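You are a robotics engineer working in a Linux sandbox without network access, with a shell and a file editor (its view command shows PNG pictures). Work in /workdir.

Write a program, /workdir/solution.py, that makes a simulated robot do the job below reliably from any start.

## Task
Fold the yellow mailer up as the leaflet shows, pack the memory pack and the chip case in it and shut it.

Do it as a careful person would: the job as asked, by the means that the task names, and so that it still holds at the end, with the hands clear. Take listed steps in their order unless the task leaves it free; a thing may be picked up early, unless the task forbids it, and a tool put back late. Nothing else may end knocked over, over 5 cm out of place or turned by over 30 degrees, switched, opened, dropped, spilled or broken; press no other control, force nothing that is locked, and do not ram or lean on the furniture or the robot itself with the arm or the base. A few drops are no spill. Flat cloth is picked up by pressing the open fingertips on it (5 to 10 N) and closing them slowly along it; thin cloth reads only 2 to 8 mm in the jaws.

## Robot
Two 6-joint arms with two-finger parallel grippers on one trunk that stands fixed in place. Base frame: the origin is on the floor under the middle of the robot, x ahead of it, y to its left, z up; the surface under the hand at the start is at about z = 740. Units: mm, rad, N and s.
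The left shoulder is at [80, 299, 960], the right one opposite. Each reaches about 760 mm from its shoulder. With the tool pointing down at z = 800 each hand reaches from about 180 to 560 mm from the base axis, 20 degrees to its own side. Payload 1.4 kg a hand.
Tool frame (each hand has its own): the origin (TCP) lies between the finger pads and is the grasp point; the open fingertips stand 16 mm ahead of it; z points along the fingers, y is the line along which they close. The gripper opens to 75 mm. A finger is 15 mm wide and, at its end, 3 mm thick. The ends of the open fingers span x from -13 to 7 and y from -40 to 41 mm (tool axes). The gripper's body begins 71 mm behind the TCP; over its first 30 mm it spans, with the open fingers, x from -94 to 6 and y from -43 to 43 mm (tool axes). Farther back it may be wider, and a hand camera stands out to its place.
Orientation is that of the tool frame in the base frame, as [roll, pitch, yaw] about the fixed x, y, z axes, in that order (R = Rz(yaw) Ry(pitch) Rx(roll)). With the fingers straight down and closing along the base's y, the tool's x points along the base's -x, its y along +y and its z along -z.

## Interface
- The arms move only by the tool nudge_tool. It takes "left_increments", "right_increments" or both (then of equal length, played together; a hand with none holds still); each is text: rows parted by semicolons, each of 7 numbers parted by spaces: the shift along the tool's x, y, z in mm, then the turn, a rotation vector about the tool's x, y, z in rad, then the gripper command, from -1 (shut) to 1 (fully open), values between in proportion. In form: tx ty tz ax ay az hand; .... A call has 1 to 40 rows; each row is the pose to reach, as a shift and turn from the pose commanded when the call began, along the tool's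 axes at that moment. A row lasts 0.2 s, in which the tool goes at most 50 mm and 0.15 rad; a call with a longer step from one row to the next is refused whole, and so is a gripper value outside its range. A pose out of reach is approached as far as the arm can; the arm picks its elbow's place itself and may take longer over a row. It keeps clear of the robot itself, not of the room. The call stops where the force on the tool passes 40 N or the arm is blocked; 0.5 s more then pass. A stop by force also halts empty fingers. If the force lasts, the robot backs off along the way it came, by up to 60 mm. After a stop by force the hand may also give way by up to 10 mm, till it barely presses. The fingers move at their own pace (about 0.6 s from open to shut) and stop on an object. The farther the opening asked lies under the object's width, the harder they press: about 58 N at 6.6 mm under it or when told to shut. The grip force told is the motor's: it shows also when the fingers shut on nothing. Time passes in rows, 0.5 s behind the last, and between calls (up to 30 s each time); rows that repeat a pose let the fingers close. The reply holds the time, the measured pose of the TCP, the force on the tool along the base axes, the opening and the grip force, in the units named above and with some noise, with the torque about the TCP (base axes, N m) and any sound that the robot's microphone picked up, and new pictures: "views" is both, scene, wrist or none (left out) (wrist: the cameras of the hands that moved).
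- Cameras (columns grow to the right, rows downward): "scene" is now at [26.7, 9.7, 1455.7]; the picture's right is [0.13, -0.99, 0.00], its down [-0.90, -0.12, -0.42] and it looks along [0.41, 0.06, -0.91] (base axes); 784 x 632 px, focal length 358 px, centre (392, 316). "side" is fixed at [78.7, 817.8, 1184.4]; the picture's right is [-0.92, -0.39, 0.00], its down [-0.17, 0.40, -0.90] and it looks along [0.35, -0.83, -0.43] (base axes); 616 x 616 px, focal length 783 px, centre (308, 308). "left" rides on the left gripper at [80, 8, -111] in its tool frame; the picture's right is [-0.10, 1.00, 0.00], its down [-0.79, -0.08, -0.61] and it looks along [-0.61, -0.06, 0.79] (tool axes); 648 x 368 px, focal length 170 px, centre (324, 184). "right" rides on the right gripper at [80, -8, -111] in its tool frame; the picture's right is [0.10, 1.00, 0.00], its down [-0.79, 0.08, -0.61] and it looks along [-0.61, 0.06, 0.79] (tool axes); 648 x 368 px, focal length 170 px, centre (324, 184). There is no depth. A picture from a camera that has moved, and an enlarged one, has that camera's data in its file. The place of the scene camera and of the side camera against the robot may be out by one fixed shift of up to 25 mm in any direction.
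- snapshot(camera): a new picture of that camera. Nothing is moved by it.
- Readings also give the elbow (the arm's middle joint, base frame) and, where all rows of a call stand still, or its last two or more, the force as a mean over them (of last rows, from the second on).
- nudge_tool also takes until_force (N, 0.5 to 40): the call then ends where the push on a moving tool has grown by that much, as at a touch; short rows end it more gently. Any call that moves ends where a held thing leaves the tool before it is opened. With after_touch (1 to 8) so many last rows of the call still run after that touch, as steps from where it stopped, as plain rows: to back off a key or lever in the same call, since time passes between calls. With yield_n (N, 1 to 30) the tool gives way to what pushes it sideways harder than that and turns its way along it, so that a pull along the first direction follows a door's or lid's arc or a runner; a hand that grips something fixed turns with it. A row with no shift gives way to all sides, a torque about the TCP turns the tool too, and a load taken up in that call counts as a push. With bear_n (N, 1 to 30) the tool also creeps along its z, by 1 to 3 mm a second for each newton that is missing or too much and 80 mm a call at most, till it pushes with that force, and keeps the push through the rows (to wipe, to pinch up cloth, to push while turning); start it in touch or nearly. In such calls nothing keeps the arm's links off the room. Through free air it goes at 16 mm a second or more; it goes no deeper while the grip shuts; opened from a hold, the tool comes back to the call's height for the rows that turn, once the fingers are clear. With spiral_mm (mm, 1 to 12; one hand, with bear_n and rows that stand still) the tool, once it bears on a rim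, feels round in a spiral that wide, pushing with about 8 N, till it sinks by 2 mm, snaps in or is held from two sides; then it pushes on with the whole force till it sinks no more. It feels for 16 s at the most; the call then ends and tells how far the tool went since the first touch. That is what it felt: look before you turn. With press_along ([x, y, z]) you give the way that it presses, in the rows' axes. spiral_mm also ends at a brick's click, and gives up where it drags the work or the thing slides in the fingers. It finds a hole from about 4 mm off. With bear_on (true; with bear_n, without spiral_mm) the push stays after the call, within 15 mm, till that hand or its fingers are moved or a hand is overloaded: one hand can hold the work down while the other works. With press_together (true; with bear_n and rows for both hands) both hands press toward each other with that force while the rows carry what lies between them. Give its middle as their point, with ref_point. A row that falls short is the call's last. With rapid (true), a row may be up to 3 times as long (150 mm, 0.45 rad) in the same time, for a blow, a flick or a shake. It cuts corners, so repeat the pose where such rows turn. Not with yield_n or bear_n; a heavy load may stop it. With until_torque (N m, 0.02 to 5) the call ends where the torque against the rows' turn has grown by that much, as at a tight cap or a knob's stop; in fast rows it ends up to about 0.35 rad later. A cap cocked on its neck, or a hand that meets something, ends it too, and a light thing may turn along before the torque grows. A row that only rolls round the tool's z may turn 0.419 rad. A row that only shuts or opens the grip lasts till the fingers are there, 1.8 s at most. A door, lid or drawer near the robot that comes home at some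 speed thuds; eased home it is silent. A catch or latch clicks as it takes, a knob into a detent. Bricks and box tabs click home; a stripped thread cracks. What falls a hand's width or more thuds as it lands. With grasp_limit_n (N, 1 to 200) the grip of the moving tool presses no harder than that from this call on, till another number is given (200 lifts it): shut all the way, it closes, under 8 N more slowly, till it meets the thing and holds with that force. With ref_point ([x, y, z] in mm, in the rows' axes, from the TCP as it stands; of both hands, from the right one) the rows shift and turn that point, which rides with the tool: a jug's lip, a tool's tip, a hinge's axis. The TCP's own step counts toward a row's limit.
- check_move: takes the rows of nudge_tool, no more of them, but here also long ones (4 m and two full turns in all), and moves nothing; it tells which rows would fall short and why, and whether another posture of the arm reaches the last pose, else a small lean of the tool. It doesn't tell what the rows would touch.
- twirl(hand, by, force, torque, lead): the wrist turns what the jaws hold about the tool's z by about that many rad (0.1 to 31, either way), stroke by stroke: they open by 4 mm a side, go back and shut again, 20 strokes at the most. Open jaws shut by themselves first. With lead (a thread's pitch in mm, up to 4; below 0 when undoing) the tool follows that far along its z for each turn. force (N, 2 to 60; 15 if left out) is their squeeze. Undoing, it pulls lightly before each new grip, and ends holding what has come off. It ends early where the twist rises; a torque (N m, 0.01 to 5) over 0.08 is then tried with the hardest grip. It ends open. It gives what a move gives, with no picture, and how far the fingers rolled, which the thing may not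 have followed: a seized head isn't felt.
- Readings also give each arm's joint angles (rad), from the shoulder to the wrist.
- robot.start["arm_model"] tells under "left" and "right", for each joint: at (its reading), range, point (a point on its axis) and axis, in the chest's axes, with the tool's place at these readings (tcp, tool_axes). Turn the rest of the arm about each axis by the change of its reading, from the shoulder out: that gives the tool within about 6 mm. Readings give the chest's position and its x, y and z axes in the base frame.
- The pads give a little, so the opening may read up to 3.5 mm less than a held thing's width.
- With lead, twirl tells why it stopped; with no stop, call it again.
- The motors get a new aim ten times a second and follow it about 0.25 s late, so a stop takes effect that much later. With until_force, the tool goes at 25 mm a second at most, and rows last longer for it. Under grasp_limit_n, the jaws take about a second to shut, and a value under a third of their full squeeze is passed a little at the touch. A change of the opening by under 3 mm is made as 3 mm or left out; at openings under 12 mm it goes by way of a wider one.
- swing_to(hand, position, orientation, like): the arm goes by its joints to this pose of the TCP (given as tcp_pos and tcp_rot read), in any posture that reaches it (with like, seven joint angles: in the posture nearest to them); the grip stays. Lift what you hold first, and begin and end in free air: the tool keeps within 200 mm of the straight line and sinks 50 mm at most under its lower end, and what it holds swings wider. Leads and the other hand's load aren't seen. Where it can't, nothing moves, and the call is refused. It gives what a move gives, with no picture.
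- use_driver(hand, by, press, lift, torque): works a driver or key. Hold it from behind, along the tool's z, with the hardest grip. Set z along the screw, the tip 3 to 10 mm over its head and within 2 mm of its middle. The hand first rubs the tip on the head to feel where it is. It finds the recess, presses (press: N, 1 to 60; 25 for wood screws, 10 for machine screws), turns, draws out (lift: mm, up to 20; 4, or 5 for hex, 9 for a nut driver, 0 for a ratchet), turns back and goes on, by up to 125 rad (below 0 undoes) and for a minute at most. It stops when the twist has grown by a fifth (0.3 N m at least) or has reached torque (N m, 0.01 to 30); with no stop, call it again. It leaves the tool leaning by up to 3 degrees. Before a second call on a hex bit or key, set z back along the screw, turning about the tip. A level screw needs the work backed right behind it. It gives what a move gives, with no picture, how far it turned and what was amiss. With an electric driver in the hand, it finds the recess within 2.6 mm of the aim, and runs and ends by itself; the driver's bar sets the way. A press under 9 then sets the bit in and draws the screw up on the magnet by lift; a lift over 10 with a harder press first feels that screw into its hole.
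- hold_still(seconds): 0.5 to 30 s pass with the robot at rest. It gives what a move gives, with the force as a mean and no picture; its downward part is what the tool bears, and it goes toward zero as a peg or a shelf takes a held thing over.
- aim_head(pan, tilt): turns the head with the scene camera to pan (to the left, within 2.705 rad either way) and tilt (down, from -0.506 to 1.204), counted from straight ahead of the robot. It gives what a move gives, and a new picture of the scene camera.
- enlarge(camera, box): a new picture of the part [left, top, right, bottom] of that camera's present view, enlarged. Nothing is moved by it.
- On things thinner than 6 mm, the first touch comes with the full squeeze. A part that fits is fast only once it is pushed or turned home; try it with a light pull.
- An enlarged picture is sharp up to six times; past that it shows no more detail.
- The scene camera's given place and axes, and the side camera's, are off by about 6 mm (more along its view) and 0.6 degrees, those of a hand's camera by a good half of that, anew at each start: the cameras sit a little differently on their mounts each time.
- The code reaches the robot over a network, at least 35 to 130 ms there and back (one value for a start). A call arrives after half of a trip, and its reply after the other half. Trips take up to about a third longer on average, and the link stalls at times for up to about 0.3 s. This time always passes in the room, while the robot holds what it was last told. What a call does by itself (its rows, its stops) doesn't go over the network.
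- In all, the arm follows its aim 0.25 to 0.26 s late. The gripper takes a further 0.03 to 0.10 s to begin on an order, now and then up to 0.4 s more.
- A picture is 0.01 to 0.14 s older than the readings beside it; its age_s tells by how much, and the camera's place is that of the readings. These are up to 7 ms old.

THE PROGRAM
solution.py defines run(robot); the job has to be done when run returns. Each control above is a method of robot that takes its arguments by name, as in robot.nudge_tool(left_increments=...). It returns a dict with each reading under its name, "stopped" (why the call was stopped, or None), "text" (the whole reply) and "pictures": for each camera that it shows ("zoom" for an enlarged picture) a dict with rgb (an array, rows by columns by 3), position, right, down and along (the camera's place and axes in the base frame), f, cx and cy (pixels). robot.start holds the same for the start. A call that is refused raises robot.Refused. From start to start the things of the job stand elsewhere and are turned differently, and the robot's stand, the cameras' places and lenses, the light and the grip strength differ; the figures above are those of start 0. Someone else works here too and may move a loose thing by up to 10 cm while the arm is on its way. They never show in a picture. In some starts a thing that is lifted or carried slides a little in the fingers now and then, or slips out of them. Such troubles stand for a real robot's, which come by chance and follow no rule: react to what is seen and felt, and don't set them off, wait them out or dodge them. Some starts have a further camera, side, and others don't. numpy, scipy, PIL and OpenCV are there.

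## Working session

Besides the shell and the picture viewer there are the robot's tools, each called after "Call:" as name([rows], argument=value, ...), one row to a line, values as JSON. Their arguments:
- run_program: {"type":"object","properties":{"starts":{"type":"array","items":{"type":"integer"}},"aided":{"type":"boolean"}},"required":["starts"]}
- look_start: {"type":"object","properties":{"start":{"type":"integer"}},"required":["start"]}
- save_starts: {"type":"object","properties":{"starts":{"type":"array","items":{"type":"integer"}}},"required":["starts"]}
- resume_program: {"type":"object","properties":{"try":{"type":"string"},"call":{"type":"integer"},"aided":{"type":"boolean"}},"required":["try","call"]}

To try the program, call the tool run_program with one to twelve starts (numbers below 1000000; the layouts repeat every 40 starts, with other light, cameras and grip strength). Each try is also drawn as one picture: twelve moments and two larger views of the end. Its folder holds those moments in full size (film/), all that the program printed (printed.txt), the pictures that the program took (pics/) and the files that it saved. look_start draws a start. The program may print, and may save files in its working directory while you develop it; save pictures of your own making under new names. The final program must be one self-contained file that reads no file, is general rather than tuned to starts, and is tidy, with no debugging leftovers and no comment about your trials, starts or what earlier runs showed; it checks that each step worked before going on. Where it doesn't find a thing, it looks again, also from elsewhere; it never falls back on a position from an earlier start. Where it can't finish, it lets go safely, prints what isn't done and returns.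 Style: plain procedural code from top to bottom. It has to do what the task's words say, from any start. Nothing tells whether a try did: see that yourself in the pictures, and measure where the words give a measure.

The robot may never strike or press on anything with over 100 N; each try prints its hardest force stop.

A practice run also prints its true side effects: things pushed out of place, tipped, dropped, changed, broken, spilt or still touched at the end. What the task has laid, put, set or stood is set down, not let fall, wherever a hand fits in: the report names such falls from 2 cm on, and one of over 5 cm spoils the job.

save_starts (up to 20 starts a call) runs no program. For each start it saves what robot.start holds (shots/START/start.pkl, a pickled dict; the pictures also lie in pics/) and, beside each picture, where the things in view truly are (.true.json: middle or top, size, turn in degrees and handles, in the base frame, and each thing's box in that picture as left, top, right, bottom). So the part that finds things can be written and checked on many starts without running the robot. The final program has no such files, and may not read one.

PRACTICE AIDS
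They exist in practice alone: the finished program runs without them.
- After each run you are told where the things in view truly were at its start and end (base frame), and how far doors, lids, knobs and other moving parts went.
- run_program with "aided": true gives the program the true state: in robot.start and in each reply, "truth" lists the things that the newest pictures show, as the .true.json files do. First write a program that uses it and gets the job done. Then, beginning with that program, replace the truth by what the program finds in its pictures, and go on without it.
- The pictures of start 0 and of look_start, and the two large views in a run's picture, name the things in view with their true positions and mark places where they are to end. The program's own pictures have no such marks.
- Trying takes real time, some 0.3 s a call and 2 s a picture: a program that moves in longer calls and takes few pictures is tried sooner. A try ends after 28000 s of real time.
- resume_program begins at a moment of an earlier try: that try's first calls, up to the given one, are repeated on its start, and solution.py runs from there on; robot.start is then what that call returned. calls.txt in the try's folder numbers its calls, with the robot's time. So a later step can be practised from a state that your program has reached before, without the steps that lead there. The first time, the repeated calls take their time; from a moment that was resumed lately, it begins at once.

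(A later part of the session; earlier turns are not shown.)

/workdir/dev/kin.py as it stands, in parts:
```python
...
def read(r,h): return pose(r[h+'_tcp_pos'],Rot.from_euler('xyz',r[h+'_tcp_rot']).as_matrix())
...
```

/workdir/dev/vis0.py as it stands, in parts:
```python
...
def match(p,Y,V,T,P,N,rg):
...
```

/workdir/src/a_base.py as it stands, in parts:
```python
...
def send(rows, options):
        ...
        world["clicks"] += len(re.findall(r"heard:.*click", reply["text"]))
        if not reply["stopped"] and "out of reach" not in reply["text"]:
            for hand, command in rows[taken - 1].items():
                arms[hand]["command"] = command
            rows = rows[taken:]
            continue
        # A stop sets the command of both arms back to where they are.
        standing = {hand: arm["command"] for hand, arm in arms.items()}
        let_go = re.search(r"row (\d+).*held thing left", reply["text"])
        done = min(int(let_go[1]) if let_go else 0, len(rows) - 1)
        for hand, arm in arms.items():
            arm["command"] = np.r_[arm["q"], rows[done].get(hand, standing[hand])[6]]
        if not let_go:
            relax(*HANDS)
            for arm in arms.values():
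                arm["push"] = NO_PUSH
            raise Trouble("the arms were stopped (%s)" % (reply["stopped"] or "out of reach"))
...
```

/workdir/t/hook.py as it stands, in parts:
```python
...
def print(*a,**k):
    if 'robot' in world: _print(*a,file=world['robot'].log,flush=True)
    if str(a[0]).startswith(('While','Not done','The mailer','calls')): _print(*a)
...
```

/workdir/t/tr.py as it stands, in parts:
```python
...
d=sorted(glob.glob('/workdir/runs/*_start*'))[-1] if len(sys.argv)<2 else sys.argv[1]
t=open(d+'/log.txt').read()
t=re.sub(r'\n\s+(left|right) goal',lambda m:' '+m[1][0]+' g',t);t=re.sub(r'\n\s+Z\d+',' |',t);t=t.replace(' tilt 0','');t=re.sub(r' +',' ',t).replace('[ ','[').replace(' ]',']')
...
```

Call:
run_program(starts=[0,7,20,1,2,5,17,36], aided=true)

```text
start 0: the program ran to its end; ended at 651 s after 325 calls; force stops 0; side effects: none; picture: runs/088_start0/film.png
truly, at the start (base frame, mm): yellow mailer middle [307.0, 136.0, 741.0], turned -78.0 degrees; memory pack middle [353.0, 393.0, 748.0], turned -169.0 degrees; yellow mailer inside top [311.0, 137.0, 743.0], turned -78.0 degrees; chip case middle [372.0, -271.0, 748.0], turned -11.0 degrees; yellow mailer left wall top middle [276.0, 286.0, 741.0], turned to -0.0 degrees (shut 90.0, open 0.0); yellow mailer left inner wall middle [269.0, 317.0, 741.0], turned to -0.0 degrees (shut 90.0, open 0.0); yellow mailer left outer wall middle [283.0, 254.0, 741.0], turned to -0.0 degrees (shut 90.0, open 0.0); yellow mailer right front ear middle [252.0, 12.0, 741.0], turned to -0.0 degrees (shut 90.0, open 0.0); yellow mailer right wall top middle [339.0, -14.0, 741.0], turned to -0.0 degrees (shut 90.0, open 0.0); yellow mailer right outer wall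 middle [332.0, 18.0, 741.0], turned to -0.0 degrees (shut 90.0, open 0.0); yellow mailer right inner wall middle [345.0, -45.0, 741.0], turned to -0.0 degrees (shut 90.0, open 0.0); yellow mailer left front ear middle [207.0, 227.0, 741.0], turned to -0.0 degrees (shut 90.0, open 0.0); yellow mailer left back ear middle [363.0, 260.0, 741.0], turned to 0.0 degrees (shut 90.0, open 0.0); yellow mailer front wall middle [228.0, 120.0, 741.0], turned to 0.0 degrees (shut 90.0, open 0.0); yellow mailer right back ear middle [408.0, 45.0, 741.0], turned to 0.0 degrees (shut 90.0, open 0.0); yellow mailer left lid wing middle [444.0, 268.0, 741.0], turned to 0.0 degrees (shut 90.0, open 0.0)
truly, at the end (base frame, mm): yellow mailer middle [385.0, -4.0, 741.0], turned -86.0 degrees; memory pack middle [353.0, 393.0, 748.0], turned -169.0 degrees; yellow mailer inside top [389.0, -4.0, 743.0], turned -86.0 degrees; chip case middle [411.0, -370.0, 748.0], turned 0.0 degrees; yellow mailer right inner wall middle [398.0, -187.0, 755.0], turned to 0.9 degrees (shut 90.0, open 0.0); yellow mailer right wall top middle [396.0, -157.0, 747.0], turned to 7.9 degrees (shut 90.0, open 0.0); yellow mailer left lid wing middle [426.0, 100.0, 850.0], turned to 0.6 degrees (shut 90.0, open 0.0); yellow mailer right outer wall middle [393.0, -124.0, 744.0], turned to 5.0 degrees (shut 90.0, open 0.0); yellow mailer right lid wing middle [440.0, -101.0, 850.0], turned to 0.3 degrees (shut 90.0, open 0.0); yellow mailer right front ear middle [361.0, -94.0, 770.0], turned to 88.4 degrees (shut 90.0, open 0.0); yellow mailer left wall top middle [379.0, 84.0, 801.0], turned to 78.9 degrees (shut 90.0, open 0.0); yellow mailer left front ear middle [349.0, 81.0, 770.0], turned to 89.4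 degrees (shut 90.0, open 0.0)
truly, parts that move: yellow mailer left wall top turns from 90 (shut) to 0 (open) degrees: -0 at the start, -0 to 86.1 on the way, 78.9 at the end; yellow mailer left inner wall turns from 90 (shut) to 0 (open) degrees: -0 at the start, -0 to 108.7 on the way, 100.3 at the end; yellow mailer left outer wall turns from 90 (shut) to 0 (open) degrees: -0 at the start, -0.1 to 90.6 on the way, 89.6 at the end; yellow mailer right front ear turns from 90 (shut) to 0 (open) degrees: -0 at the start, -7.5 to 154.6 on the way, 88.4 at the end; yellow mailer right wall top turns from 90 (shut) to 0 (open) degrees: -0 at the start, -0.1 to 23.2 on the way, 7.9 at the end; yellow mailer right outer wall turns from 90 (shut) to 0 (open) degrees: -0 at the start, -0.2 to 19.9 on the way, 5 at the end; yellow mailer right inner wall turns from 90 (shut) to 0 (open) degrees: -0 at the start, -0 to 14.6 on the way, 0.9 at the end; yellow mailer left front ear turns from 90 (shut) to 0 (open) degrees: -0 at the start, -7.5 to 155.9 on the way, 89.4 at the end
Not done: could not roll the left side wall, nor what comes after it: it did not work in 3 tries.
calls 325 clock 651.2 clicks 1

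start 7: the program ran to its end; ended at 735 s after 373 calls; force stops 0; side effects: none; picture: runs/088_start7/film.png
truly, at the start (base frame, mm): yellow mailer middle [480.0, -106.0, 741.0], turned -93.0 degrees; memory pack middle [490.0, 266.0, 748.0], turned -39.0 degrees; yellow mailer inside top [484.0, -106.0, 743.0], turned -93.0 degrees; chip case middle [469.0, -394.0, 748.0], turned 9.0 degrees; yellow mailer right front ear middle [395.0, -212.0, 741.0], turned to -0.0 degrees (shut 90.0, open 0.0); yellow mailer front wall middle [399.0, -102.0, 741.0], turned to 0.0 degrees (shut 90.0, open 0.0); yellow mailer right outer wall middle [474.0, -226.0, 741.0], turned to -0.0 degrees (shut 90.0, open 0.0); yellow mailer left front ear middle [406.0, 8.0, 741.0], turned to -0.0 degrees (shut 90.0, open 0.0); yellow mailer right wall top middle [472.0, -259.0, 741.0], turned to -0.0 degrees (shut 90.0, open 0.0); yellow mailer right inner wall middle [470.0, -291.0, 741.0], turned to -0.0 degrees (shut 90.0, open 0.0); yellow mailer left wall top middle [487.0, 47.0, 741.0], turned to -0.0 degrees (shut 90.0, open 0.0); yellow mailer left inner wall middle [489.0, 79.0, 741.0], turned to -0.0 degrees (shut 90.0, open 0.0); yellow mailer left outer wall middle [486.0, 15.0, 741.0], turned to -0.0 degrees (shut 90.0, open 0.0); yellow mailer right back ear middle [554.0, -220.0, 741.0], turned to 0.0 degrees (shut 90.0, open 0.0); yellow mailer back wall middle [561.0, -110.0, 741.0], turned to -0.0 degrees (shut 90.0, open 0.0); yellow mailer left back ear middle [565.0, 0.0, 741.0], turned to 0.0 degrees (shut 90.0, open 0.0)
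truly, at the end (base frame, mm): yellow mailer middle [381.0, -3.0, 741.0], turned -93.0 degrees; memory pack middle [406.0, 362.0, 748.0], turned 1.0 degrees; yellow mailer inside top [385.0, -3.0, 743.0], turned -93.0 degrees; chip case middle [469.0, -394.0, 748.0], turned 9.0 degrees; yellow mailer right lid wing middle [422.0, -106.0, 850.0], turned to 0.2 degrees (shut 90.0, open 0.0); yellow mailer left lid wing middle [433.0, 96.0, 850.0], turned to 0.2 degrees (shut 90.0, open 0.0); yellow mailer left wall top middle [386.0, 85.0, 801.0], turned to 84.4 degrees (shut 90.0, open 0.0); yellow mailer left front ear middle [356.0, 86.0, 770.0], turned to 89.4 degrees (shut 90.0, open 0.0); yellow mailer right wall top middle [376.0, -90.0, 801.0], turned to 81.0 degrees (shut 90.0, open 0.0)
truly, parts that move: yellow mailer right front ear turns from 90 (shut) to 0 (open) degrees: -0 at the start, -6.3 to 155.6 on the way, 89.4 at the end; yellow mailer front wall turns from 90 (shut) to 0 (open) degrees: 0 at the start, -2.9 to 139.2 on the way, 89 at the end; yellow mailer right outer wall turns from 90 (shut) to 0 (open) degrees: -0 at the start, -0.1 to 90.4 on the way, 89.6 at the end; yellow mailer left front ear turns from 90 (shut) to 0 (open) degrees: -0 at the start, -6.3 to 153.8 on the way, 89.4 at the end; yellow mailer right wall top turns from 90 (shut) to 0 (open) degrees: -0 at the start, -0.4 to 93 on the way, 81 at the end; yellow mailer right inner wall turns from 90 (shut) to 0 (open) degrees: -0 at the start, -0 to 109.1 on the way, 98.2 at the end; yellow mailer left wall top turns from 90 (shut) to 0 (open) degrees: -0 at the start, -0 to 84.9 on the way, 84.4 at the end; yellow mailer left inner wall turns from 90 (shut) to 0 (open)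 degrees: -0 at the start, -0.1 to 111.4 on the way, 94.8 at the end
Not done: could not roll the right side wall, nor what comes after it: it did not work in 3 tries.
calls 373 clock 735.0 clicks 2

start 20: the program ran to its end; ended at 548 s after 260 calls; force stops 0; side effects: none; picture: runs/088_start20/film.png
truly, at the start (base frame, mm): yellow mailer middle [488.0, -157.0, 741.0], turned -56.0 degrees; memory pack middle [450.0, 270.0, 748.0], turned 15.0 degrees; yellow mailer inside top [492.0, -155.0, 743.0], turned -56.0 degrees; chip case middle [481.0, -391.0, 748.0], turned 30.0 degrees; yellow mailer front wall middle [421.0, -202.0, 741.0], turned to 0.0 degrees (shut 90.0, open 0.0); yellow mailer left inner wall middle [386.0, -3.0, 741.0], turned to -0.0 degrees (shut 90.0, open 0.0); yellow mailer right front ear middle [483.0, -293.0, 741.0], turned to -0.0 degrees (shut 90.0, open 0.0); yellow mailer left wall top middle [403.0, -30.0, 741.0], turned to -0.0 degrees (shut 90.0, open 0.0); yellow mailer left front ear middle [361.0, -110.0, 741.0], turned to -0.0 degrees (shut 90.0, open 0.0); yellow mailer left outer wall middle [422.0, -57.0, 741.0], turned to -0.0 degrees (shut 90.0, open 0.0); yellow mailer right outer wall middle [555.0, -258.0, 741.0], turned to -0.0 degrees (shut 90.0, open 0.0); yellow mailer left back ear middle [494.0, -22.0, 741.0], turned to 0.0 degrees (shut 90.0, open 0.0); yellow mailer right wall top middle [574.0, -285.0, 741.0], turned to -0.0 degrees (shut 90.0, open 0.0); yellow mailer back wall middle [556.0, -112.0, 741.0], turned to -0.0 degrees (shut 90.0, open 0.0); yellow mailer right inner wall middle [591.0, -312.0, 741.0], turned to -0.0 degrees (shut 90.0, open 0.0); yellow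 mailer right back ear middle [616.0, -205.0, 741.0], turned to 0.0 degrees (shut 90.0, open 0.0)
truly, at the end (base frame, mm): yellow mailer middle [383.0, 0.0, 742.0], turned -89.0 degrees; memory pack middle [411.0, 368.0, 748.0], turned 0.0 degrees; yellow mailer inside top [387.0, 0.0, 743.0], turned -89.0 degrees; chip case middle [481.0, -391.0, 748.0], turned 30.0 degrees; yellow mailer left inner wall middle [378.0, 185.0, 742.0], turned to -0.0 degrees (shut 90.0, open 0.0); yellow mailer right inner wall middle [387.0, -186.0, 742.0], turned to 0.2 degrees (shut 90.0, open 0.0); yellow mailer left wall top middle [379.0, 153.0, 742.0], turned to 0.9 degrees (shut 90.0, open 0.0); yellow mailer right wall top middle [386.0, -154.0, 742.0], turned to 1.2 degrees (shut 90.0, open 0.0); yellow mailer left outer wall middle [380.0, 120.0, 742.0], turned to 0.0 degrees (shut 90.0, open 0.0); yellow mailer left front ear middle [341.0, 87.0, 776.0], turned to 87.9 degrees (shut 90.0, open 0.0); yellow mailer right outer wall middle [385.0, -121.0, 741.0], turned to -0.0 degrees (shut 90.0, open 0.0); yellow mailer right front ear middle [345.0, -89.0, 776.0], turned to 88.5 degrees (shut 90.0, open 0.0)
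truly, parts that move: yellow mailer front wall turns from 90 (shut) to 0 (open) degrees: 0 at the start, -5 to 140.2 on the way, 69.9 at the end; yellow mailer left inner wall turns from 90 (shut) to 0 (open) degrees: -0 at the start, -0 to -0 on the way, -0 at the end; yellow mailer right front ear turns from 90 (shut) to 0 (open) degrees: -0 at the start, -7.8 to 154.6 on the way, 88.5 at the end; yellow mailer left wall top turns from 90 (shut) to 0 (open) degrees: -0 at the start, -0 to 1.2 on the way, 0.9 at the end; yellow mailer left front ear turns from 90 (shut) to 0 (open) degrees: -0 at the start, -7.8 to 153.4 on the way, 87.9 at the end; yellow mailer left outer wall turns from 90 (shut) to 0 (open) degrees: -0 at the start, -0.1 to 1.7 on the way, 0 at the end; yellow mailer right outer wall turns from 90 (shut) to 0 (open) degrees: -0 at the start, -0.1 to 1.7 on the way, -0 at the end; yellow mailer left back ear turns from 90 (shut) to 0 (open) degrees: 0 at the start, -33 to 0.5 on the way, -14 at the end
Not done: could not fold in the left ears, nor what comes after it: it did not work in 3 tries.
calls 260 clock 548.4 clicks 0

start 1: the program ran to its end; ended at 539 s after 260 calls; force stops 0; side effects: none; picture: runs/088_start1/film.png
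truly, at the start (base frame, mm): yellow mailer middle [452.0, -25.0, 741.0], turned -105.0 degrees; memory pack middle [460.0, 288.0, 748.0], turned -105.0 degrees; yellow mailer inside top [455.0, -26.0, 743.0], turned -105.0 degrees; chip case middle [495.0, -321.0, 748.0], turned -20.0 degrees; yellow mailer left front ear middle [403.0, 102.0, 741.0], turned to -0.0 degrees (shut 90.0, open 0.0); yellow mailer front wall middle [374.0, -4.0, 741.0], turned to 0.0 degrees (shut 90.0, open 0.0); yellow mailer left outer wall middle [483.0, 91.0, 741.0], turned to -0.0 degrees (shut 90.0, open 0.0); yellow mailer left wall top middle [491.0, 123.0, 741.0], turned to -0.0 degrees (shut 90.0, open 0.0); yellow mailer left inner wall middle [499.0, 154.0, 741.0], turned to -0.0 degrees (shut 90.0, open 0.0); yellow mailer right front ear middle [346.0, -111.0, 741.0], turned to -0.0 degrees (shut 90.0, open 0.0); yellow mailer left back ear middle [557.0, 61.0, 741.0], turned to 0.0 degrees (shut 90.0, open 0.0); yellow mailer back wall middle [530.0, -46.0, 741.0], turned to -0.0 degrees (shut 90.0, open 0.0); yellow mailer right outer wall middle [421.0, -142.0, 741.0], turned to -0.0 degrees (shut 90.0, open 0.0); yellow mailer right wall top middle [412.0, -173.0, 741.0], turned to -0.0 degrees (shut 90.0, open 0.0); yellow mailer right inner wall middle [404.0, -204.0, 741.0], turned to -0.0 degrees (shut 90.0, open 0.0); yellow mailer right back ear middle [500.0, -152.0, 741.0], turned to 0.0 degrees (shut 90.0, open 0.0)
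truly, at the end (base frame, mm): yellow mailer middle [381.0, -1.0, 742.0], turned -88.0 degrees; memory pack middle [411.0, 367.0, 748.0], turned 179.0 degrees; yellow mailer inside top [385.0, -1.0, 743.0], turned -88.0 degrees; chip case middle [495.0, -321.0, 748.0], turned -20.0 degrees; yellow mailer left inner wall middle [376.0, 184.0, 742.0], turned to -0.0 degrees (shut 90.0, open 0.0); yellow mailer right inner wall middle [386.0, -187.0, 742.0], turned to 0.1 degrees (shut 90.0, open 0.0); yellow mailer right wall top middle [386.0, -155.0, 742.0], turned to 1.3 degrees (shut 90.0, open 0.0); yellow mailer left wall top middle [377.0, 152.0, 742.0], turned to 0.9 degrees (shut 90.0, open 0.0); yellow mailer right outer wall middle [385.0, -122.0, 741.0], turned to -0.0 degrees (shut 90.0, open 0.0); yellow mailer right front ear middle [345.0, -90.0, 775.0], turned to 88.4 degrees (shut 90.0, open 0.0); yellow mailer left outer wall middle [378.0, 119.0, 741.0], turned to -0.0 degrees (shut 90.0, open 0.0); yellow mailer left front ear middle [340.0, 85.0, 775.0], turned to 88.9 degrees (shut 90.0, open 0.0)
truly, parts that move: yellow mailer left front ear turns from 90 (shut) to 0 (open) degrees: -0 at the start, -7 to 155.2 on the way, 88.9 at the end; yellow mailer front wall turns from 90 (shut) to 0 (open) degrees: 0 at the start, -5.1 to 139.9 on the way, 71.8 at the end; yellow mailer left outer wall turns from 90 (shut) to 0 (open) degrees: -0 at the start, -0.1 to 2.1 on the way, -0 at the end; yellow mailer left wall top turns from 90 (shut) to 0 (open) degrees: -0 at the start, -0 to 1.2 on the way, 0.9 at the end; yellow mailer left inner wall turns from 90 (shut) to 0 (open) degrees: -0 at the start, -0 to -0 on the way, -0 at the end; yellow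 mailer right front ear turns from 90 (shut) to 0 (open) degrees: -0 at the start, -7 to 154.5 on the way, 88.4 at the end; yellow mailer left back ear turns from 90 (shut) to 0 (open) degrees: 0 at the start, -34.5 to 0.3 on the way, -14.6 at the end; yellow mailer back wall turns from 90 (shut) to 0 (open) degrees: -0 at the start, -0 to 147.5 on the way, 71.6 at the end
Not done: could not fold in the left ears, nor what comes after it: it did not work in 3 tries.
calls 260 clock 538.9 clicks 0

start 2: the program ran to its end; ended at 494 s after 232 calls; force stops 0; side effects: none; picture: runs/088_start2/film.png
truly, at the start (base frame, mm): yellow mailer middle [308.0, 12.0, 741.0], turned -97.0 degrees; memory pack middle [394.0, 338.0, 748.0], turned 75.0 degrees; yellow mailer inside top [312.0, 11.0, 743.0], turned -97.0 degrees; chip case middle [396.0, -326.0, 748.0], turned 35.0 degrees; yellow mailer left wall top middle [326.0, 164.0, 741.0], turned to -0.0 degrees (shut 90.0, open 0.0); yellow mailer left inner wall middle [330.0, 196.0, 741.0], turned to -0.0 degrees (shut 90.0, open 0.0); yellow mailer left outer wall middle [322.0, 131.0, 741.0], turned to -0.0 degrees (shut 90.0, open 0.0); yellow mailer left back ear middle [400.0, 111.0, 741.0], turned to 0.0 degrees (shut 90.0, open 0.0); yellow mailer right outer wall middle [294.0, -108.0, 741.0], turned to -0.0 degrees (shut 90.0, open 0.0); yellow mailer right wall top middle [290.0, -141.0, 741.0], turned to -0.0 degrees (shut 90.0, open 0.0); yellow mailer right back ear middle [374.0, -107.0, 741.0], turned to 0.0 degrees (shut 90.0, open 0.0); yellow mailer right inner wall middle [286.0, -173.0, 741.0], turned to -0.0 degrees (shut 90.0, open 0.0); yellow mailer left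 front ear middle [242.0, 130.0, 741.0], turned to -0.0 degrees (shut 90.0, open 0.0); yellow mailer right front ear middle [216.0, -88.0, 741.0], turned to -0.0 degrees (shut 90.0, open 0.0); yellow mailer left lid wing middle [479.0, 93.0, 741.0], turned to 0.0 degrees (shut 90.0, open 0.0); yellow mailer back wall middle [389.0, 2.0, 741.0], turned to -0.0 degrees (shut 90.0, open 0.0)
truly, at the end (base frame, mm): yellow mailer middle [378.0, -3.0, 742.0], turned -89.0 degrees; memory pack middle [394.0, 338.0, 748.0], turned 75.0 degrees; yellow mailer inside top [382.0, -3.0, 743.0], turned -89.0 degrees; chip case middle [396.0, -326.0, 748.0], turned 35.0 degrees; yellow mailer left inner wall middle [375.0, 182.0, 742.0], turned to -0.0 degrees (shut 90.0, open 0.0); yellow mailer right inner wall middle [380.0, -188.0, 742.0], turned to 0.1 degrees (shut 90.0, open 0.0); yellow mailer left wall top middle [376.0, 150.0, 742.0], turned to 0.9 degrees (shut 90.0, open 0.0); yellow mailer right wall top middle [380.0, -156.0, 742.0], turned to 1.3 degrees (shut 90.0, open 0.0); yellow mailer left outer wall middle [376.0, 118.0, 741.0], turned to -0.0 degrees (shut 90.0, open 0.0); yellow mailer right outer wall middle [379.0, -123.0, 741.0], turned to -0.0 degrees (shut 90.0, open 0.0); yellow mailer right front ear middle [339.0, -92.0, 776.0], turned to 87.4 degrees (shut 90.0, open 0.0); yellow mailer left front ear middle [337.0, 84.0, 776.0], turned to 89.6 degrees (shut 90.0, open 0.0)
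truly, parts that move: yellow mailer left wall top turns from 90 (shut) to 0 (open) degrees: -0 at the start, -0 to 1.2 on the way, 0.9 at the end; yellow mailer left inner wall turns from 90 (shut) to 0 (open) degrees: -0 at the start, -0 to -0 on the way, -0 at the end; yellow mailer left outer wall turns from 90 (shut) to 0 (open) degrees: -0 at the start, -0.1 to 1.9 on the way, -0 at the end; yellow mailer left back ear turns from 90 (shut) to 0 (open) degrees: 0 at the start, -34.7 to 0.4 on the way, -14.1 at the end; yellow mailer right outer wall turns from 90 (shut) to 0 (open) degrees: -0 at the start, -0.1 to 1.8 on the way, -0 at the end; yellow mailer right wall top turns from 90 (shut) to 0 (open) degrees: -0 at the start, -0.3 to 1.3 on the way, 1.3 at the end; yellow mailer right back ear turns from 90 (shut) to 0 (open) degrees: 0 at the start, -26 to 157.3 on the way, 89.2 at the end; yellow mailer right inner wall turns from 90 (shut) to 0 (open) degrees: -0 at the start, -0 to 0.3 on the way, 0.1 at the end
Not done: could not fold in the left ears, nor what comes after it: it did not work in 3 tries.
calls 232 clock 493.7 clicks 0

start 5: the program ran to its end; ended at 631 s after 323 calls; force stops 0; side effects: none; picture: runs/088_start5/film.png
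truly, at the start (base frame, mm): yellow mailer middle [485.0, 36.0, 741.0], turned -97.0 degrees; memory pack middle [525.0, 397.0, 748.0], turned 123.0 degrees; yellow mailer inside top [489.0, 36.0, 743.0], turned -97.0 degrees; chip case middle [456.0, -262.0, 748.0], turned 20.0 degrees; yellow mailer right inner wall middle [462.0, -148.0, 741.0], turned to -0.0 degrees (shut 90.0, open 0.0); yellow mailer right wall top middle [466.0, -116.0, 741.0], turned to -0.0 degrees (shut 90.0, open 0.0); yellow mailer left inner wall middle [508.0, 220.0, 741.0], turned to -0.0 degrees (shut 90.0, open 0.0)
truly, at the end (base frame, mm): yellow mailer middle [379.0, 4.0, 741.0], turned -88.0 degrees; memory pack middle [525.0, 397.0, 748.0], turned 123.0 degrees; yellow mailer inside top [383.0, 4.0, 743.0], turned -88.0 degrees; chip case middle [408.0, -362.0, 748.0], turned 0.0 degrees; yellow mailer right inner wall middle [385.0, -180.0, 758.0], turned to 1.0 degrees (shut 90.0, open 0.0); yellow mailer left wall top middle [374.0, 150.0, 752.0], turned to 129.9 degrees (shut 90.0, open 0.0); yellow mailer right wall top middle [384.0, -149.0, 749.0], turned to 8.1 degrees (shut 90.0, open 0.0); yellow mailer left outer wall middle [375.0, 124.0, 745.0], turned to 7.6 degrees (shut 90.0, open 0.0); yellow mailer left inner wall middle [375.0, 120.0, 750.0], turned to 51.2 degrees (shut 90.0, open 0.0); yellow mailer right outer wall middle [383.0, -116.0, 745.0], turned to 6.5 degrees (shut 90.0, open 0.0); yellow mailer left lid wing middle [434.0, 107.0, 850.0], turned to 0.2 degrees (shut 90.0, open 0.0); yellow mailer right front ear middle [342.0, -86.0, 775.0], turned to 87.5 degrees (shut 90.0, open 0.0); yellow mailer left front ear middle [337.0, 90.0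, 775.0], turned to 88.6 degrees (shut 90.0, open 0.0); yellow mailer right lid wing middle [441.0, -95.0, 850.0], turned to 0.3 degrees (shut 90.0, open 0.0)
truly, parts that move: yellow mailer right inner wall turns from 90 (shut) to 0 (open) degrees: -0 at the start, -0 to 14.6 on the way, 1 at the end; yellow mailer right wall top turns from 90 (shut) to 0 (open) degrees: -0 at the start, -0.3 to 23 on the way, 8.1 at the end; yellow mailer left inner wall turns from 90 (shut) to 0 (open) degrees: -0 at the start, -4.9 to 110.2 on the way, 51.2 at the end; yellow mailer left front ear turns from 90 (shut) to 0 (open) degrees: -0 at the start, -6.4 to 154.8 on the way, 88.6 at the end; yellow mailer left wall top turns from 90 (shut) to 0 (open) degrees: -0 at the start, -0 to 160.6 on the way, 129.9 at the end; yellow mailer right front ear turns from 90 (shut) to 0 (open) degrees: -0 at the start, -6.4 to 153.5 on the way, 87.5 at the end; yellow mailer front wall turns from 90 (shut) to 0 (open) degrees: 0 at the start, -3 to 139.2 on the way, 71.3 at the end; yellow mailer right outer wall turns from 90 (shut) to 0 (open) degrees: -0 at the start, -0.2 to 22 on the way, 6.5 at the end
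Not done: could not roll the left side wall, nor what comes after it: it did not work in 3 tries.
calls 323 clock 630.7 clicks 0

start 17: the program ran to its end; ended at 604 s after 301 calls; force stops 0; side effects: none; picture: runs/088_start17/film.png
truly, at the start (base frame, mm): yellow mailer middle [456.0, -45.0, 741.0], turned -84.0 degrees; memory pack middle [561.0, 355.0, 748.0], turned 13.0 degrees; yellow mailer inside top [460.0, -45.0, 743.0], turned -84.0 degrees; chip case middle [529.0, -325.0, 748.0], turned 18.0 degrees; yellow mailer right inner wall middle [475.0, -230.0, 741.0], turned to -0.0 degrees (shut 90.0, open 0.0); yellow mailer right front ear middle [388.0, -163.0, 741.0], turned to -0.0 degrees (shut 90.0, open 0.0); yellow mailer left inner wall middle [437.0, 139.0, 741.0], turned to -0.0 degrees (shut 90.0, open 0.0)
truly, at the end (base frame, mm): yellow mailer middle [385.0, 5.0, 741.0], turned -90.0 degrees; memory pack middle [561.0, 355.0, 748.0], turned 13.0 degrees; yellow mailer inside top [389.0, 5.0, 743.0], turned -90.0 degrees; chip case middle [529.0, -325.0, 748.0], turned 18.0 degrees; yellow mailer right inner wall middle [385.0, -179.0, 756.0], turned to 0.9 degrees (shut 90.0, open 0.0); yellow mailer right wall top middle [385.0, -148.0, 748.0], turned to 8.4 degrees (shut 90.0, open 0.0); yellow mailer left lid wing middle [439.0, 106.0, 850.0], turned to 0.3 degrees (shut 90.0, open 0.0); yellow mailer right outer wall middle [385.0, -116.0, 744.0], turned to 5.2 degrees (shut 90.0, open 0.0); yellow mailer left wall top middle [384.0, 92.0, 801.0], turned to 74.8 degrees (shut 90.0, open 0.0); yellow mailer left front ear middle [351.0, 92.0, 773.0], turned to 89.4 degrees (shut 90.0, open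 0.0); yellow mailer right lid wing middle [440.0, -96.0, 850.0], turned to 0.2 degrees (shut 90.0, open 0.0); yellow mailer right front ear middle [352.0, -83.0, 773.0], turned to 88.3 degrees (shut 90.0, open 0.0)
truly, parts that move: yellow mailer right inner wall turns from 90 (shut) to 0 (open) degrees: -0 at the start, -0 to 14.4 on the way, 0.9 at the end; yellow mailer right front ear turns from 90 (shut) to 0 (open) degrees: -0 at the start, -6.2 to 155.1 on the way, 88.3 at the end; yellow mailer left inner wall turns from 90 (shut) to 0 (open) degrees: -0 at the start, -0 to 110.9 on the way, 104.2 at the end; yellow mailer right wall top turns from 90 (shut) to 0 (open) degrees: -0 at the start, -0.3 to 24.2 on the way, 8.4 at the end; yellow mailer left front ear turns from 90 (shut) to 0 (open) degrees: -0 at the start, -6.2 to 154.5 on the way, 89.4 at the end; yellow mailer left wall top turns from 90 (shut) to 0 (open) degrees: -0 at the start, -0 to 85.2 on the way, 74.8 at the end; yellow mailer left outer wall turns from 90 (shut) to 0 (open) degrees: -0 at the start, -0.1 to 90.7 on the way, 89.7 at the end; yellow mailer front wall turns from 90 (shut) to 0 (open) degrees: 0 at the start, -3.9 to 139.1 on the way, 81.7 at the end
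Not done: could not roll the left side wall, nor what comes after it: it did not work in 3 tries.
calls 301 clock 603.5 clicks 0

start 36: the program ran to its end; ended at 666 s after 334 calls; force stops 0; side effects: none; picture: runs/088_start36/film.png
truly, at the start (base frame, mm): yellow mailer middle [277.0, 6.0, 741.0], turned -79.0 degrees; memory pack middle [386.0, 400.0, 748.0], turned 76.0 degrees; yellow mailer inside top [280.0, 7.0, 743.0], turned -79.0 degrees; chip case middle [394.0, -257.0, 748.0], turned 27.0 degrees; yellow mailer left back ear middle [335.0, 129.0, 741.0], turned to 0.0 degrees (shut 90.0, open 0.0); yellow mailer left lid wing middle [416.0, 135.0, 741.0], turned to 0.0 degrees (shut 90.0, open 0.0); yellow mailer left wall top middle [248.0, 157.0, 741.0], turned to -0.0 degrees (shut 90.0, open 0.0); yellow mailer left inner wall middle [242.0, 189.0, 741.0], turned to -0.0 degrees (shut 90.0, open 0.0); yellow mailer left outer wall middle [254.0, 125.0, 741.0], turned to -0.0 degrees (shut 90.0, open 0.0); yellow mailer back wall middle [356.0, 21.0, 741.0], turned to -0.0 degrees (shut 90.0, open 0.0); yellow mailer lid middle [434.0, 36.0, 741.0], turned to -0.0 degrees (shut 90.0, open 0.0); yellow mailer right front ear middle [219.0, -116.0, 741.0], turned to -0.0 degrees (shut 90.0, open 0.0); yellow mailer right outer wall middle [299.0, -112.0, 741.0], turned to -0.0 degrees (shut 90.0, open 0.0); yellow mailer right wall top middle [305.0, -144.0, 741.0], turned to -0.0 degrees (shut 90.0, open 0.0); yellow mailer left front ear middle [178.0, 100.0, 741.0], turned to -0.0 degrees (shut 90.0, open 0.0); yellow mailer front wall middle [197.0, -8.0, 741.0], turned to 0.0 degrees (shut 90.0, open 0.0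)
truly, at the end (base frame, mm): yellow mailer middle [387.0, 5.0, 741.0], turned -87.0 degrees; memory pack middle [386.0, 400.0, 748.0], turned 76.0 degrees; yellow mailer inside top [391.0, 5.0, 743.0], turned -87.0 degrees; chip case middle [409.0, -365.0, 748.0], turned 0.0 degrees; yellow mailer right inner wall middle [396.0, -179.0, 755.0], turned to 0.9 degrees (shut 90.0, open 0.0); yellow mailer right wall top middle [394.0, -148.0, 747.0], turned to 9.9 degrees (shut 90.0, open 0.0); yellow mailer left lid wing middle [431.0, 108.0, 850.0], turned to 0.3 degrees (shut 90.0, open 0.0); yellow mailer left wall top middle [383.0, 93.0, 801.0], turned to 80.4 degrees (shut 90.0, open 0.0); yellow mailer right outer wall middle [393.0, -115.0, 744.0], turned to 4.2 degrees (shut 90.0, open 0.0); yellow mailer right lid wing middle [440.0, -94.0, 850.0], turned to 0.3 degrees (shut 90.0, open 0.0); yellow mailer left front ear middle [353.0, 91.0, 770.0], turned to 89.4 degrees (shut 90.0, open 0.0); yellow mailer right front ear middle [361.0, -84.0, 770.0], turned to 88.6 degrees (shut 90.0, open 0.0)
truly, parts that move: yellow mailer left back ear turns from 90 (shut) to 0 (open) degrees: 0 at the start, -25.3 to 159.9 on the way, 89.4 at the end; yellow mailer left lid wing turns from 90 (shut) to 0 (open) degrees: 0 at the start, 0 to 0.4 on the way, 0.3 at the end; yellow mailer left wall top turns from 90 (shut) to 0 (open) degrees: -0 at the start, -0 to 88 on the way, 80.4 at the end; yellow mailer left inner wall turns from 90 (shut) to 0 (open) degrees: -0 at the start, -0 to 108.8 on the way, 98.8 at the end; yellow mailer left outer wall turns from 90 (shut) to 0 (open) degrees: -0 at the start, -0.1 to 90.6 on the way, 89.6 at the end; yellow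 mailer back wall turns from 90 (shut) to 0 (open) degrees: -0 at the start, -0 to 147.2 on the way, 88 at the end; yellow mailer lid turns from 90 (shut) to 0 (open) degrees: -0 at the start, -0 to 26.6 on the way, 7.4 at the end; yellow mailer right front ear turns from 90 (shut) to 0 (open) degrees: -0 at the start, -13.4 to 155.1 on the way, 88.6 at the end
Not done: could not roll the left side wall, nor what comes after it: it did not work in 3 tries.
calls 334 clock 666.2 clicks 1
```

```bash
cd /workdir && cat > t/lg.py <<'EOF'
# compact logs: lg.py RUN [from-pattern]; shows only changed folds
import sys,re,glob
pat=sys.argv[2] if len(sys.argv)>2 else None
for d in sorted(glob.glob('/workdir/runs/%s*'%sys.argv[1]),key=lambda d:int(d.split('start')[-1])):
    if not glob.glob(d+'/log.txt'): continue
    print('==',d.split('/')[-1]);on=pat is None;last={}
    for l in open(d+'/log.txt').read().split('\n'):
        on=on or bool(re.search(pat,l))
        m=re.match(r'(L\d+) \d+s \[(.*?)\] (.*?) moved (\[.*?\] \S+)\s*(tilt \d+)?(.*)',l)
        if m:
            f=dict(x.split('=') for x in m[6].split() if '=' in x);ch=' '.join('%s=%s'%(k,f.get(k,0)) for k in {**last,**f} if abs(float(f.get(k,0))-float(last.get(k,0)))>1.5);last={**last,**{k:f.get(k,0) for k in {**last,**f} if abs(float(f.get(k,0))-float(last.get(k,0)))>1.5}}
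            w=m[2].split();l='%s %s: %s %s %s %s'%(m[1],' '.join(w[:1]+w[-3:]).replace('the ',''),re.sub(r'\.\d?','',m[3]),m[5] or '',ch,' '.join(x for x in m[6].split() if '=' not in x))
        elif 'held thing left' in l and 'click' not in l or l.startswith(('  item','calls')) or not l: continue
        elif 'click' in l: l='   click '+re.findall(r"'(\w+)'\]",l)[0]
        if on: print(re.sub(r' +',' ',l).replace('[ ','[')[:170])
EOF
python3 t/lg.py 088 'lift the front'
```

```text
== 088_start0
L145 lift back wall: [375 -2 ] -89 fr=50 ba=38 
 call 161 ['raise_walls', 'overfold_front'] ['the right forearm leant on something, up to 7 N']
 call 162 ['raise_walls', 'overfold_front'] ['the right forearm leant on something, up to 8 N']
 call 163 ['raise_walls', 'overfold_front'] ['the right forearm leant on something, up to 8 N']
L170 raise back wall: [377 -2] -89 fr=81 ba=81 li=11 lbe=-9 
L195 fold right ears: [377 -2] -89 fr=70 ba=70 rfe=89 rbe=90 
L220 fold left ears: [377 -2] -89 lbe=90 lfe=90 
L236 fold left ears: [377 -2] -89 fr=81 ba=86 
L244 lift side flaps: [377 -2] -89 lo=5 lt=9 ro=5 rt=8 
L269 roll left side wall: [378 -1] -89 ba=84 li=104 lt=75 
 click roll_wall
L294 roll left side wall: [381 -2] -87 fr=88 ba=88 li=100 lt=80 
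L319 roll left side wall: [384 -3] -86 
Not done: could not roll the left side wall, nor what comes after it: it did not work in 3 tries.
== 088_start1
L145 lift back wall: [378 -0 ] -89 fr=50 ba=39 
 call 161 ['raise_walls', 'overfold_front'] ['the right forearm leant on something, up to 8 N']
 call 162 ['raise_walls', 'overfold_front'] ['the right forearm leant on something, up to 8 N']
 call 163 ['raise_walls', 'overfold_front'] ['the right forearm leant on something, up to 7 N']
L170 raise back wall: [382 -0] -87 fr=81 ba=79 li=10 lbe=-10 
L195 fold right ears: [382 -0] -87 fr=72 ba=71 rfe=88 rbe=89 
L220 fold left ears: [382 -0] -88 lbe=-13 lfe=89 
L237 fold left ears: [382 -0] -88 
L254 fold left ears: [382 -0] -88 lbe=-15 
Not done: could not fold in the left ears, nor what comes after it: it did not work in 3 tries.
== 088_start2
L117 lift back wall: [377 0] -90 fr=50 ba=38 
 call 133 ['raise_walls', 'overfold_front'] ['the right forearm leant on something, up to 8 N']
 call 134 ['raise_walls', 'overfold_front'] ['the right forearm leant on something, up to 8 N']
 call 135 ['raise_walls', 'overfold_front'] ['the right forearm leant on something, up to 7 N']
L142 raise back wall: [380 -0] -88 fr=81 ba=82 li=10 lbe=-10 
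L167 fold right ears: [380 -1 ] -88 fr=69 ba=70 rfe=88 rbe=89 
L192 fold left ears: [380 -1 ] -88 lbe=-12 lfe=90 
L209 fold left ears: [380 -1 ] -88 lbe=-14 
L226 fold left ears: [380 -1 ] -89 ba=67 
Not done: could not fold in the left ears, nor what comes after it: it did not work in 3 tries.
== 088_start5
L143 lift back wall: [373 -1] -90 fr=49 ba=38 
 call 159 ['raise_walls', 'overfold_front'] ['the right forearm leant on something, up to 7 N']
 call 160 ['raise_walls', 'overfold_front'] ['the right forearm leant on something, up to 8 N']
 call 161 ['raise_walls', 'overfold_front'] ['the right forearm leant on something, up to 7 N']
L168 raise back wall: [378 -1] -88 fr=80 ba=79 li=10 lbe=-10 
L193 fold right ears: [378 -2] -88 fr=69 ba=70 rfe=88 rbe=90 
L218 fold left ears: [378 -1] -88 lbe=88 lfe=89 
L234 fold left ears: [378 -1] -88 fr=80 ba=86 
L242 lift side flaps: [378 -2] -88 lo=7 lt=2 ro=7 rt=8 
L267 roll left side wall: [378 -1] -88 ba=84 li=62 lo=51 lt=41 
L292 roll left side wall: [379 -1] -88 fr=71 ba=82 li=26 lo=15 lt=96 
L317 roll left side wall: [380 -0] -88 li=51 lbe=100 lo=8 lt=130 
Not done: could not roll the left side wall, nor what comes after it: it did not work in 3 tries.
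== 088_start7
L135 lift back wall: [374 1] -89 fr=49 ba=38 
 call 151 ['raise_walls', 'overfold_front'] ['the right forearm leant on something, up to 7 N']
 call 152 ['raise_walls', 'overfold_front'] ['the right forearm leant on something, up to 8 N']
 call 153 ['raise_walls', 'overfold_front'] ['the right forearm leant on something, up to 7 N']
L160 raise back wall: [377 0] -88 fr=80 ba=82 li=11 lbe=-9 
L185 fold right ears: [377 0] -88 fr=68 ba=71 rfe=89 rbe=91 
L210 fold left ears: [377 0] -88 fr=71 lbe=89 lfe=88 
L226 fold left ears: [377 0] -88 fr=80 ba=86 
L234 lift side flaps: [377 0] -88 lo=7 lt=4 ro=4 rt=10 
L259 roll left side wall: [378 0] -88 fr=82 ba=83 li=108 lo=90 lt=71 
 click press_wall
L270 roll left side wall: [378 1] -88 fr=88 ba=88 li=94 lt=85 
L300 roll right side wall: [381 2] -90 rt=78 ri=101 
 click roll_wall
L326 roll right side wall: [385 7 ] -93 rt=80 ri=99 
L342 roll right side wall: [378 0] -89 fr=90 
L367 roll right side wall: [382 2] -93 
Not done: could not roll the right side wall, nor what comes after it: it did not work in 3 tries.
== 088_start17
L107 lift back wall: [376 -2] -89 fr=50 ba=38 
 call 123 ['raise_walls', 'overfold_front'] ['the right forearm leant on something, up to 7 N']
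 call 124 ['raise_walls', 'overfold_front'] ['the right forearm leant on something, up to 7 N']
 call 125 ['raise_walls', 'overfold_front'] ['the right forearm leant on something, up to 6 N']
L132 raise back wall: [383 -2] -86 fr=80 ba=83 li=10 lbe=-10 
L146 fold right ears: [381 0] -89 rbe=-10 
L171 fold right ears: [381 -0 ] -89 fr=71 ba=70 rbe=90 rfe=89 
L196 fold left ears: [381 0] -89 ba=72 lbe=89 lfe=88 
L212 fold left ears: [381 0] -89 fr=80 ba=87 
L220 lift side flaps: [381 0] -89 lo=5 lt=8 ro=5 rt=8 
L245 roll left side wall: [382 0] -89 fr=82 ba=84 li=106 lfe=90 lt=72 
L270 roll left side wall: [382 1] -89 li=104 lt=75 
L295 roll left side wall: [383 1] -89 
Not done: could not roll the left side wall, nor what comes after it: it did not work in 3 tries.
== 088_start20
L145 lift back wall: [379 0] -90 fr=50 ba=39 
 call 161 ['raise_walls', 'overfold_front'] ['the right forearm leant on something, up to 8 N']
 call 162 ['raise_walls', 'overfold_front'] ['the right forearm leant on something, up to 8 N']
 call 163 ['raise_walls', 'overfold_front'] ['the right forearm leant on something, up to 8 N']
L170 raise back wall: [383 -0] -88 fr=81 ba=78 li=10 lbe=-10 
L195 fold right ears: [383 -0] -88 fr=71 ba=71 rfe=89 rbe=89 
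L220 fold left ears: [383 -0] -88 ba=69 lbe=-13 lfe=88 
L237 fold left ears: [383 -0] -88 
L254 fold left ears: [382 -0] -88 
Not done: could not fold in the left ears, nor what comes after it: it did not work in 3 tries.
== 088_start36
L137 lift back wall: [377 0] -89 fr=49 ba=39 
 call 153 ['raise_walls', 'overfold_front'] ['the right forearm leant on something, up to 7 N']
L162 raise back wall: [384 -0] -87 fr=82 ba=83 li=10 lbe=-10 
L187 fold right ears: [385 -0] -87 fr=71 ba=71 rfe=89 rbe=89 
L203 fold left ears: [381 1] -89 
L228 fold left ears: [381 1] -89 fr=74 lbe=91 lfe=90 
L244 fold left ears: [381 1] -89 fr=82 ba=87 
L252 lift side flaps: [382 1] -89 lo=6 lt=7 ro=4 rt=10 
L278 roll left side wall: [383 1] -89 ba=84 li=100 lt=79 
 click roll_wall
L303 roll left side wall: [385 1] -88 fr=88 ba=88 li=98 lt=81 
 call 305 ['pin', 'approach'] ['the right forearm leant on something, up to 7 N']
L328 roll left side wall: [388 1] -87 
Not done: could not roll the left side wall, nor what comes after it: it did not work in 3 tries.
```

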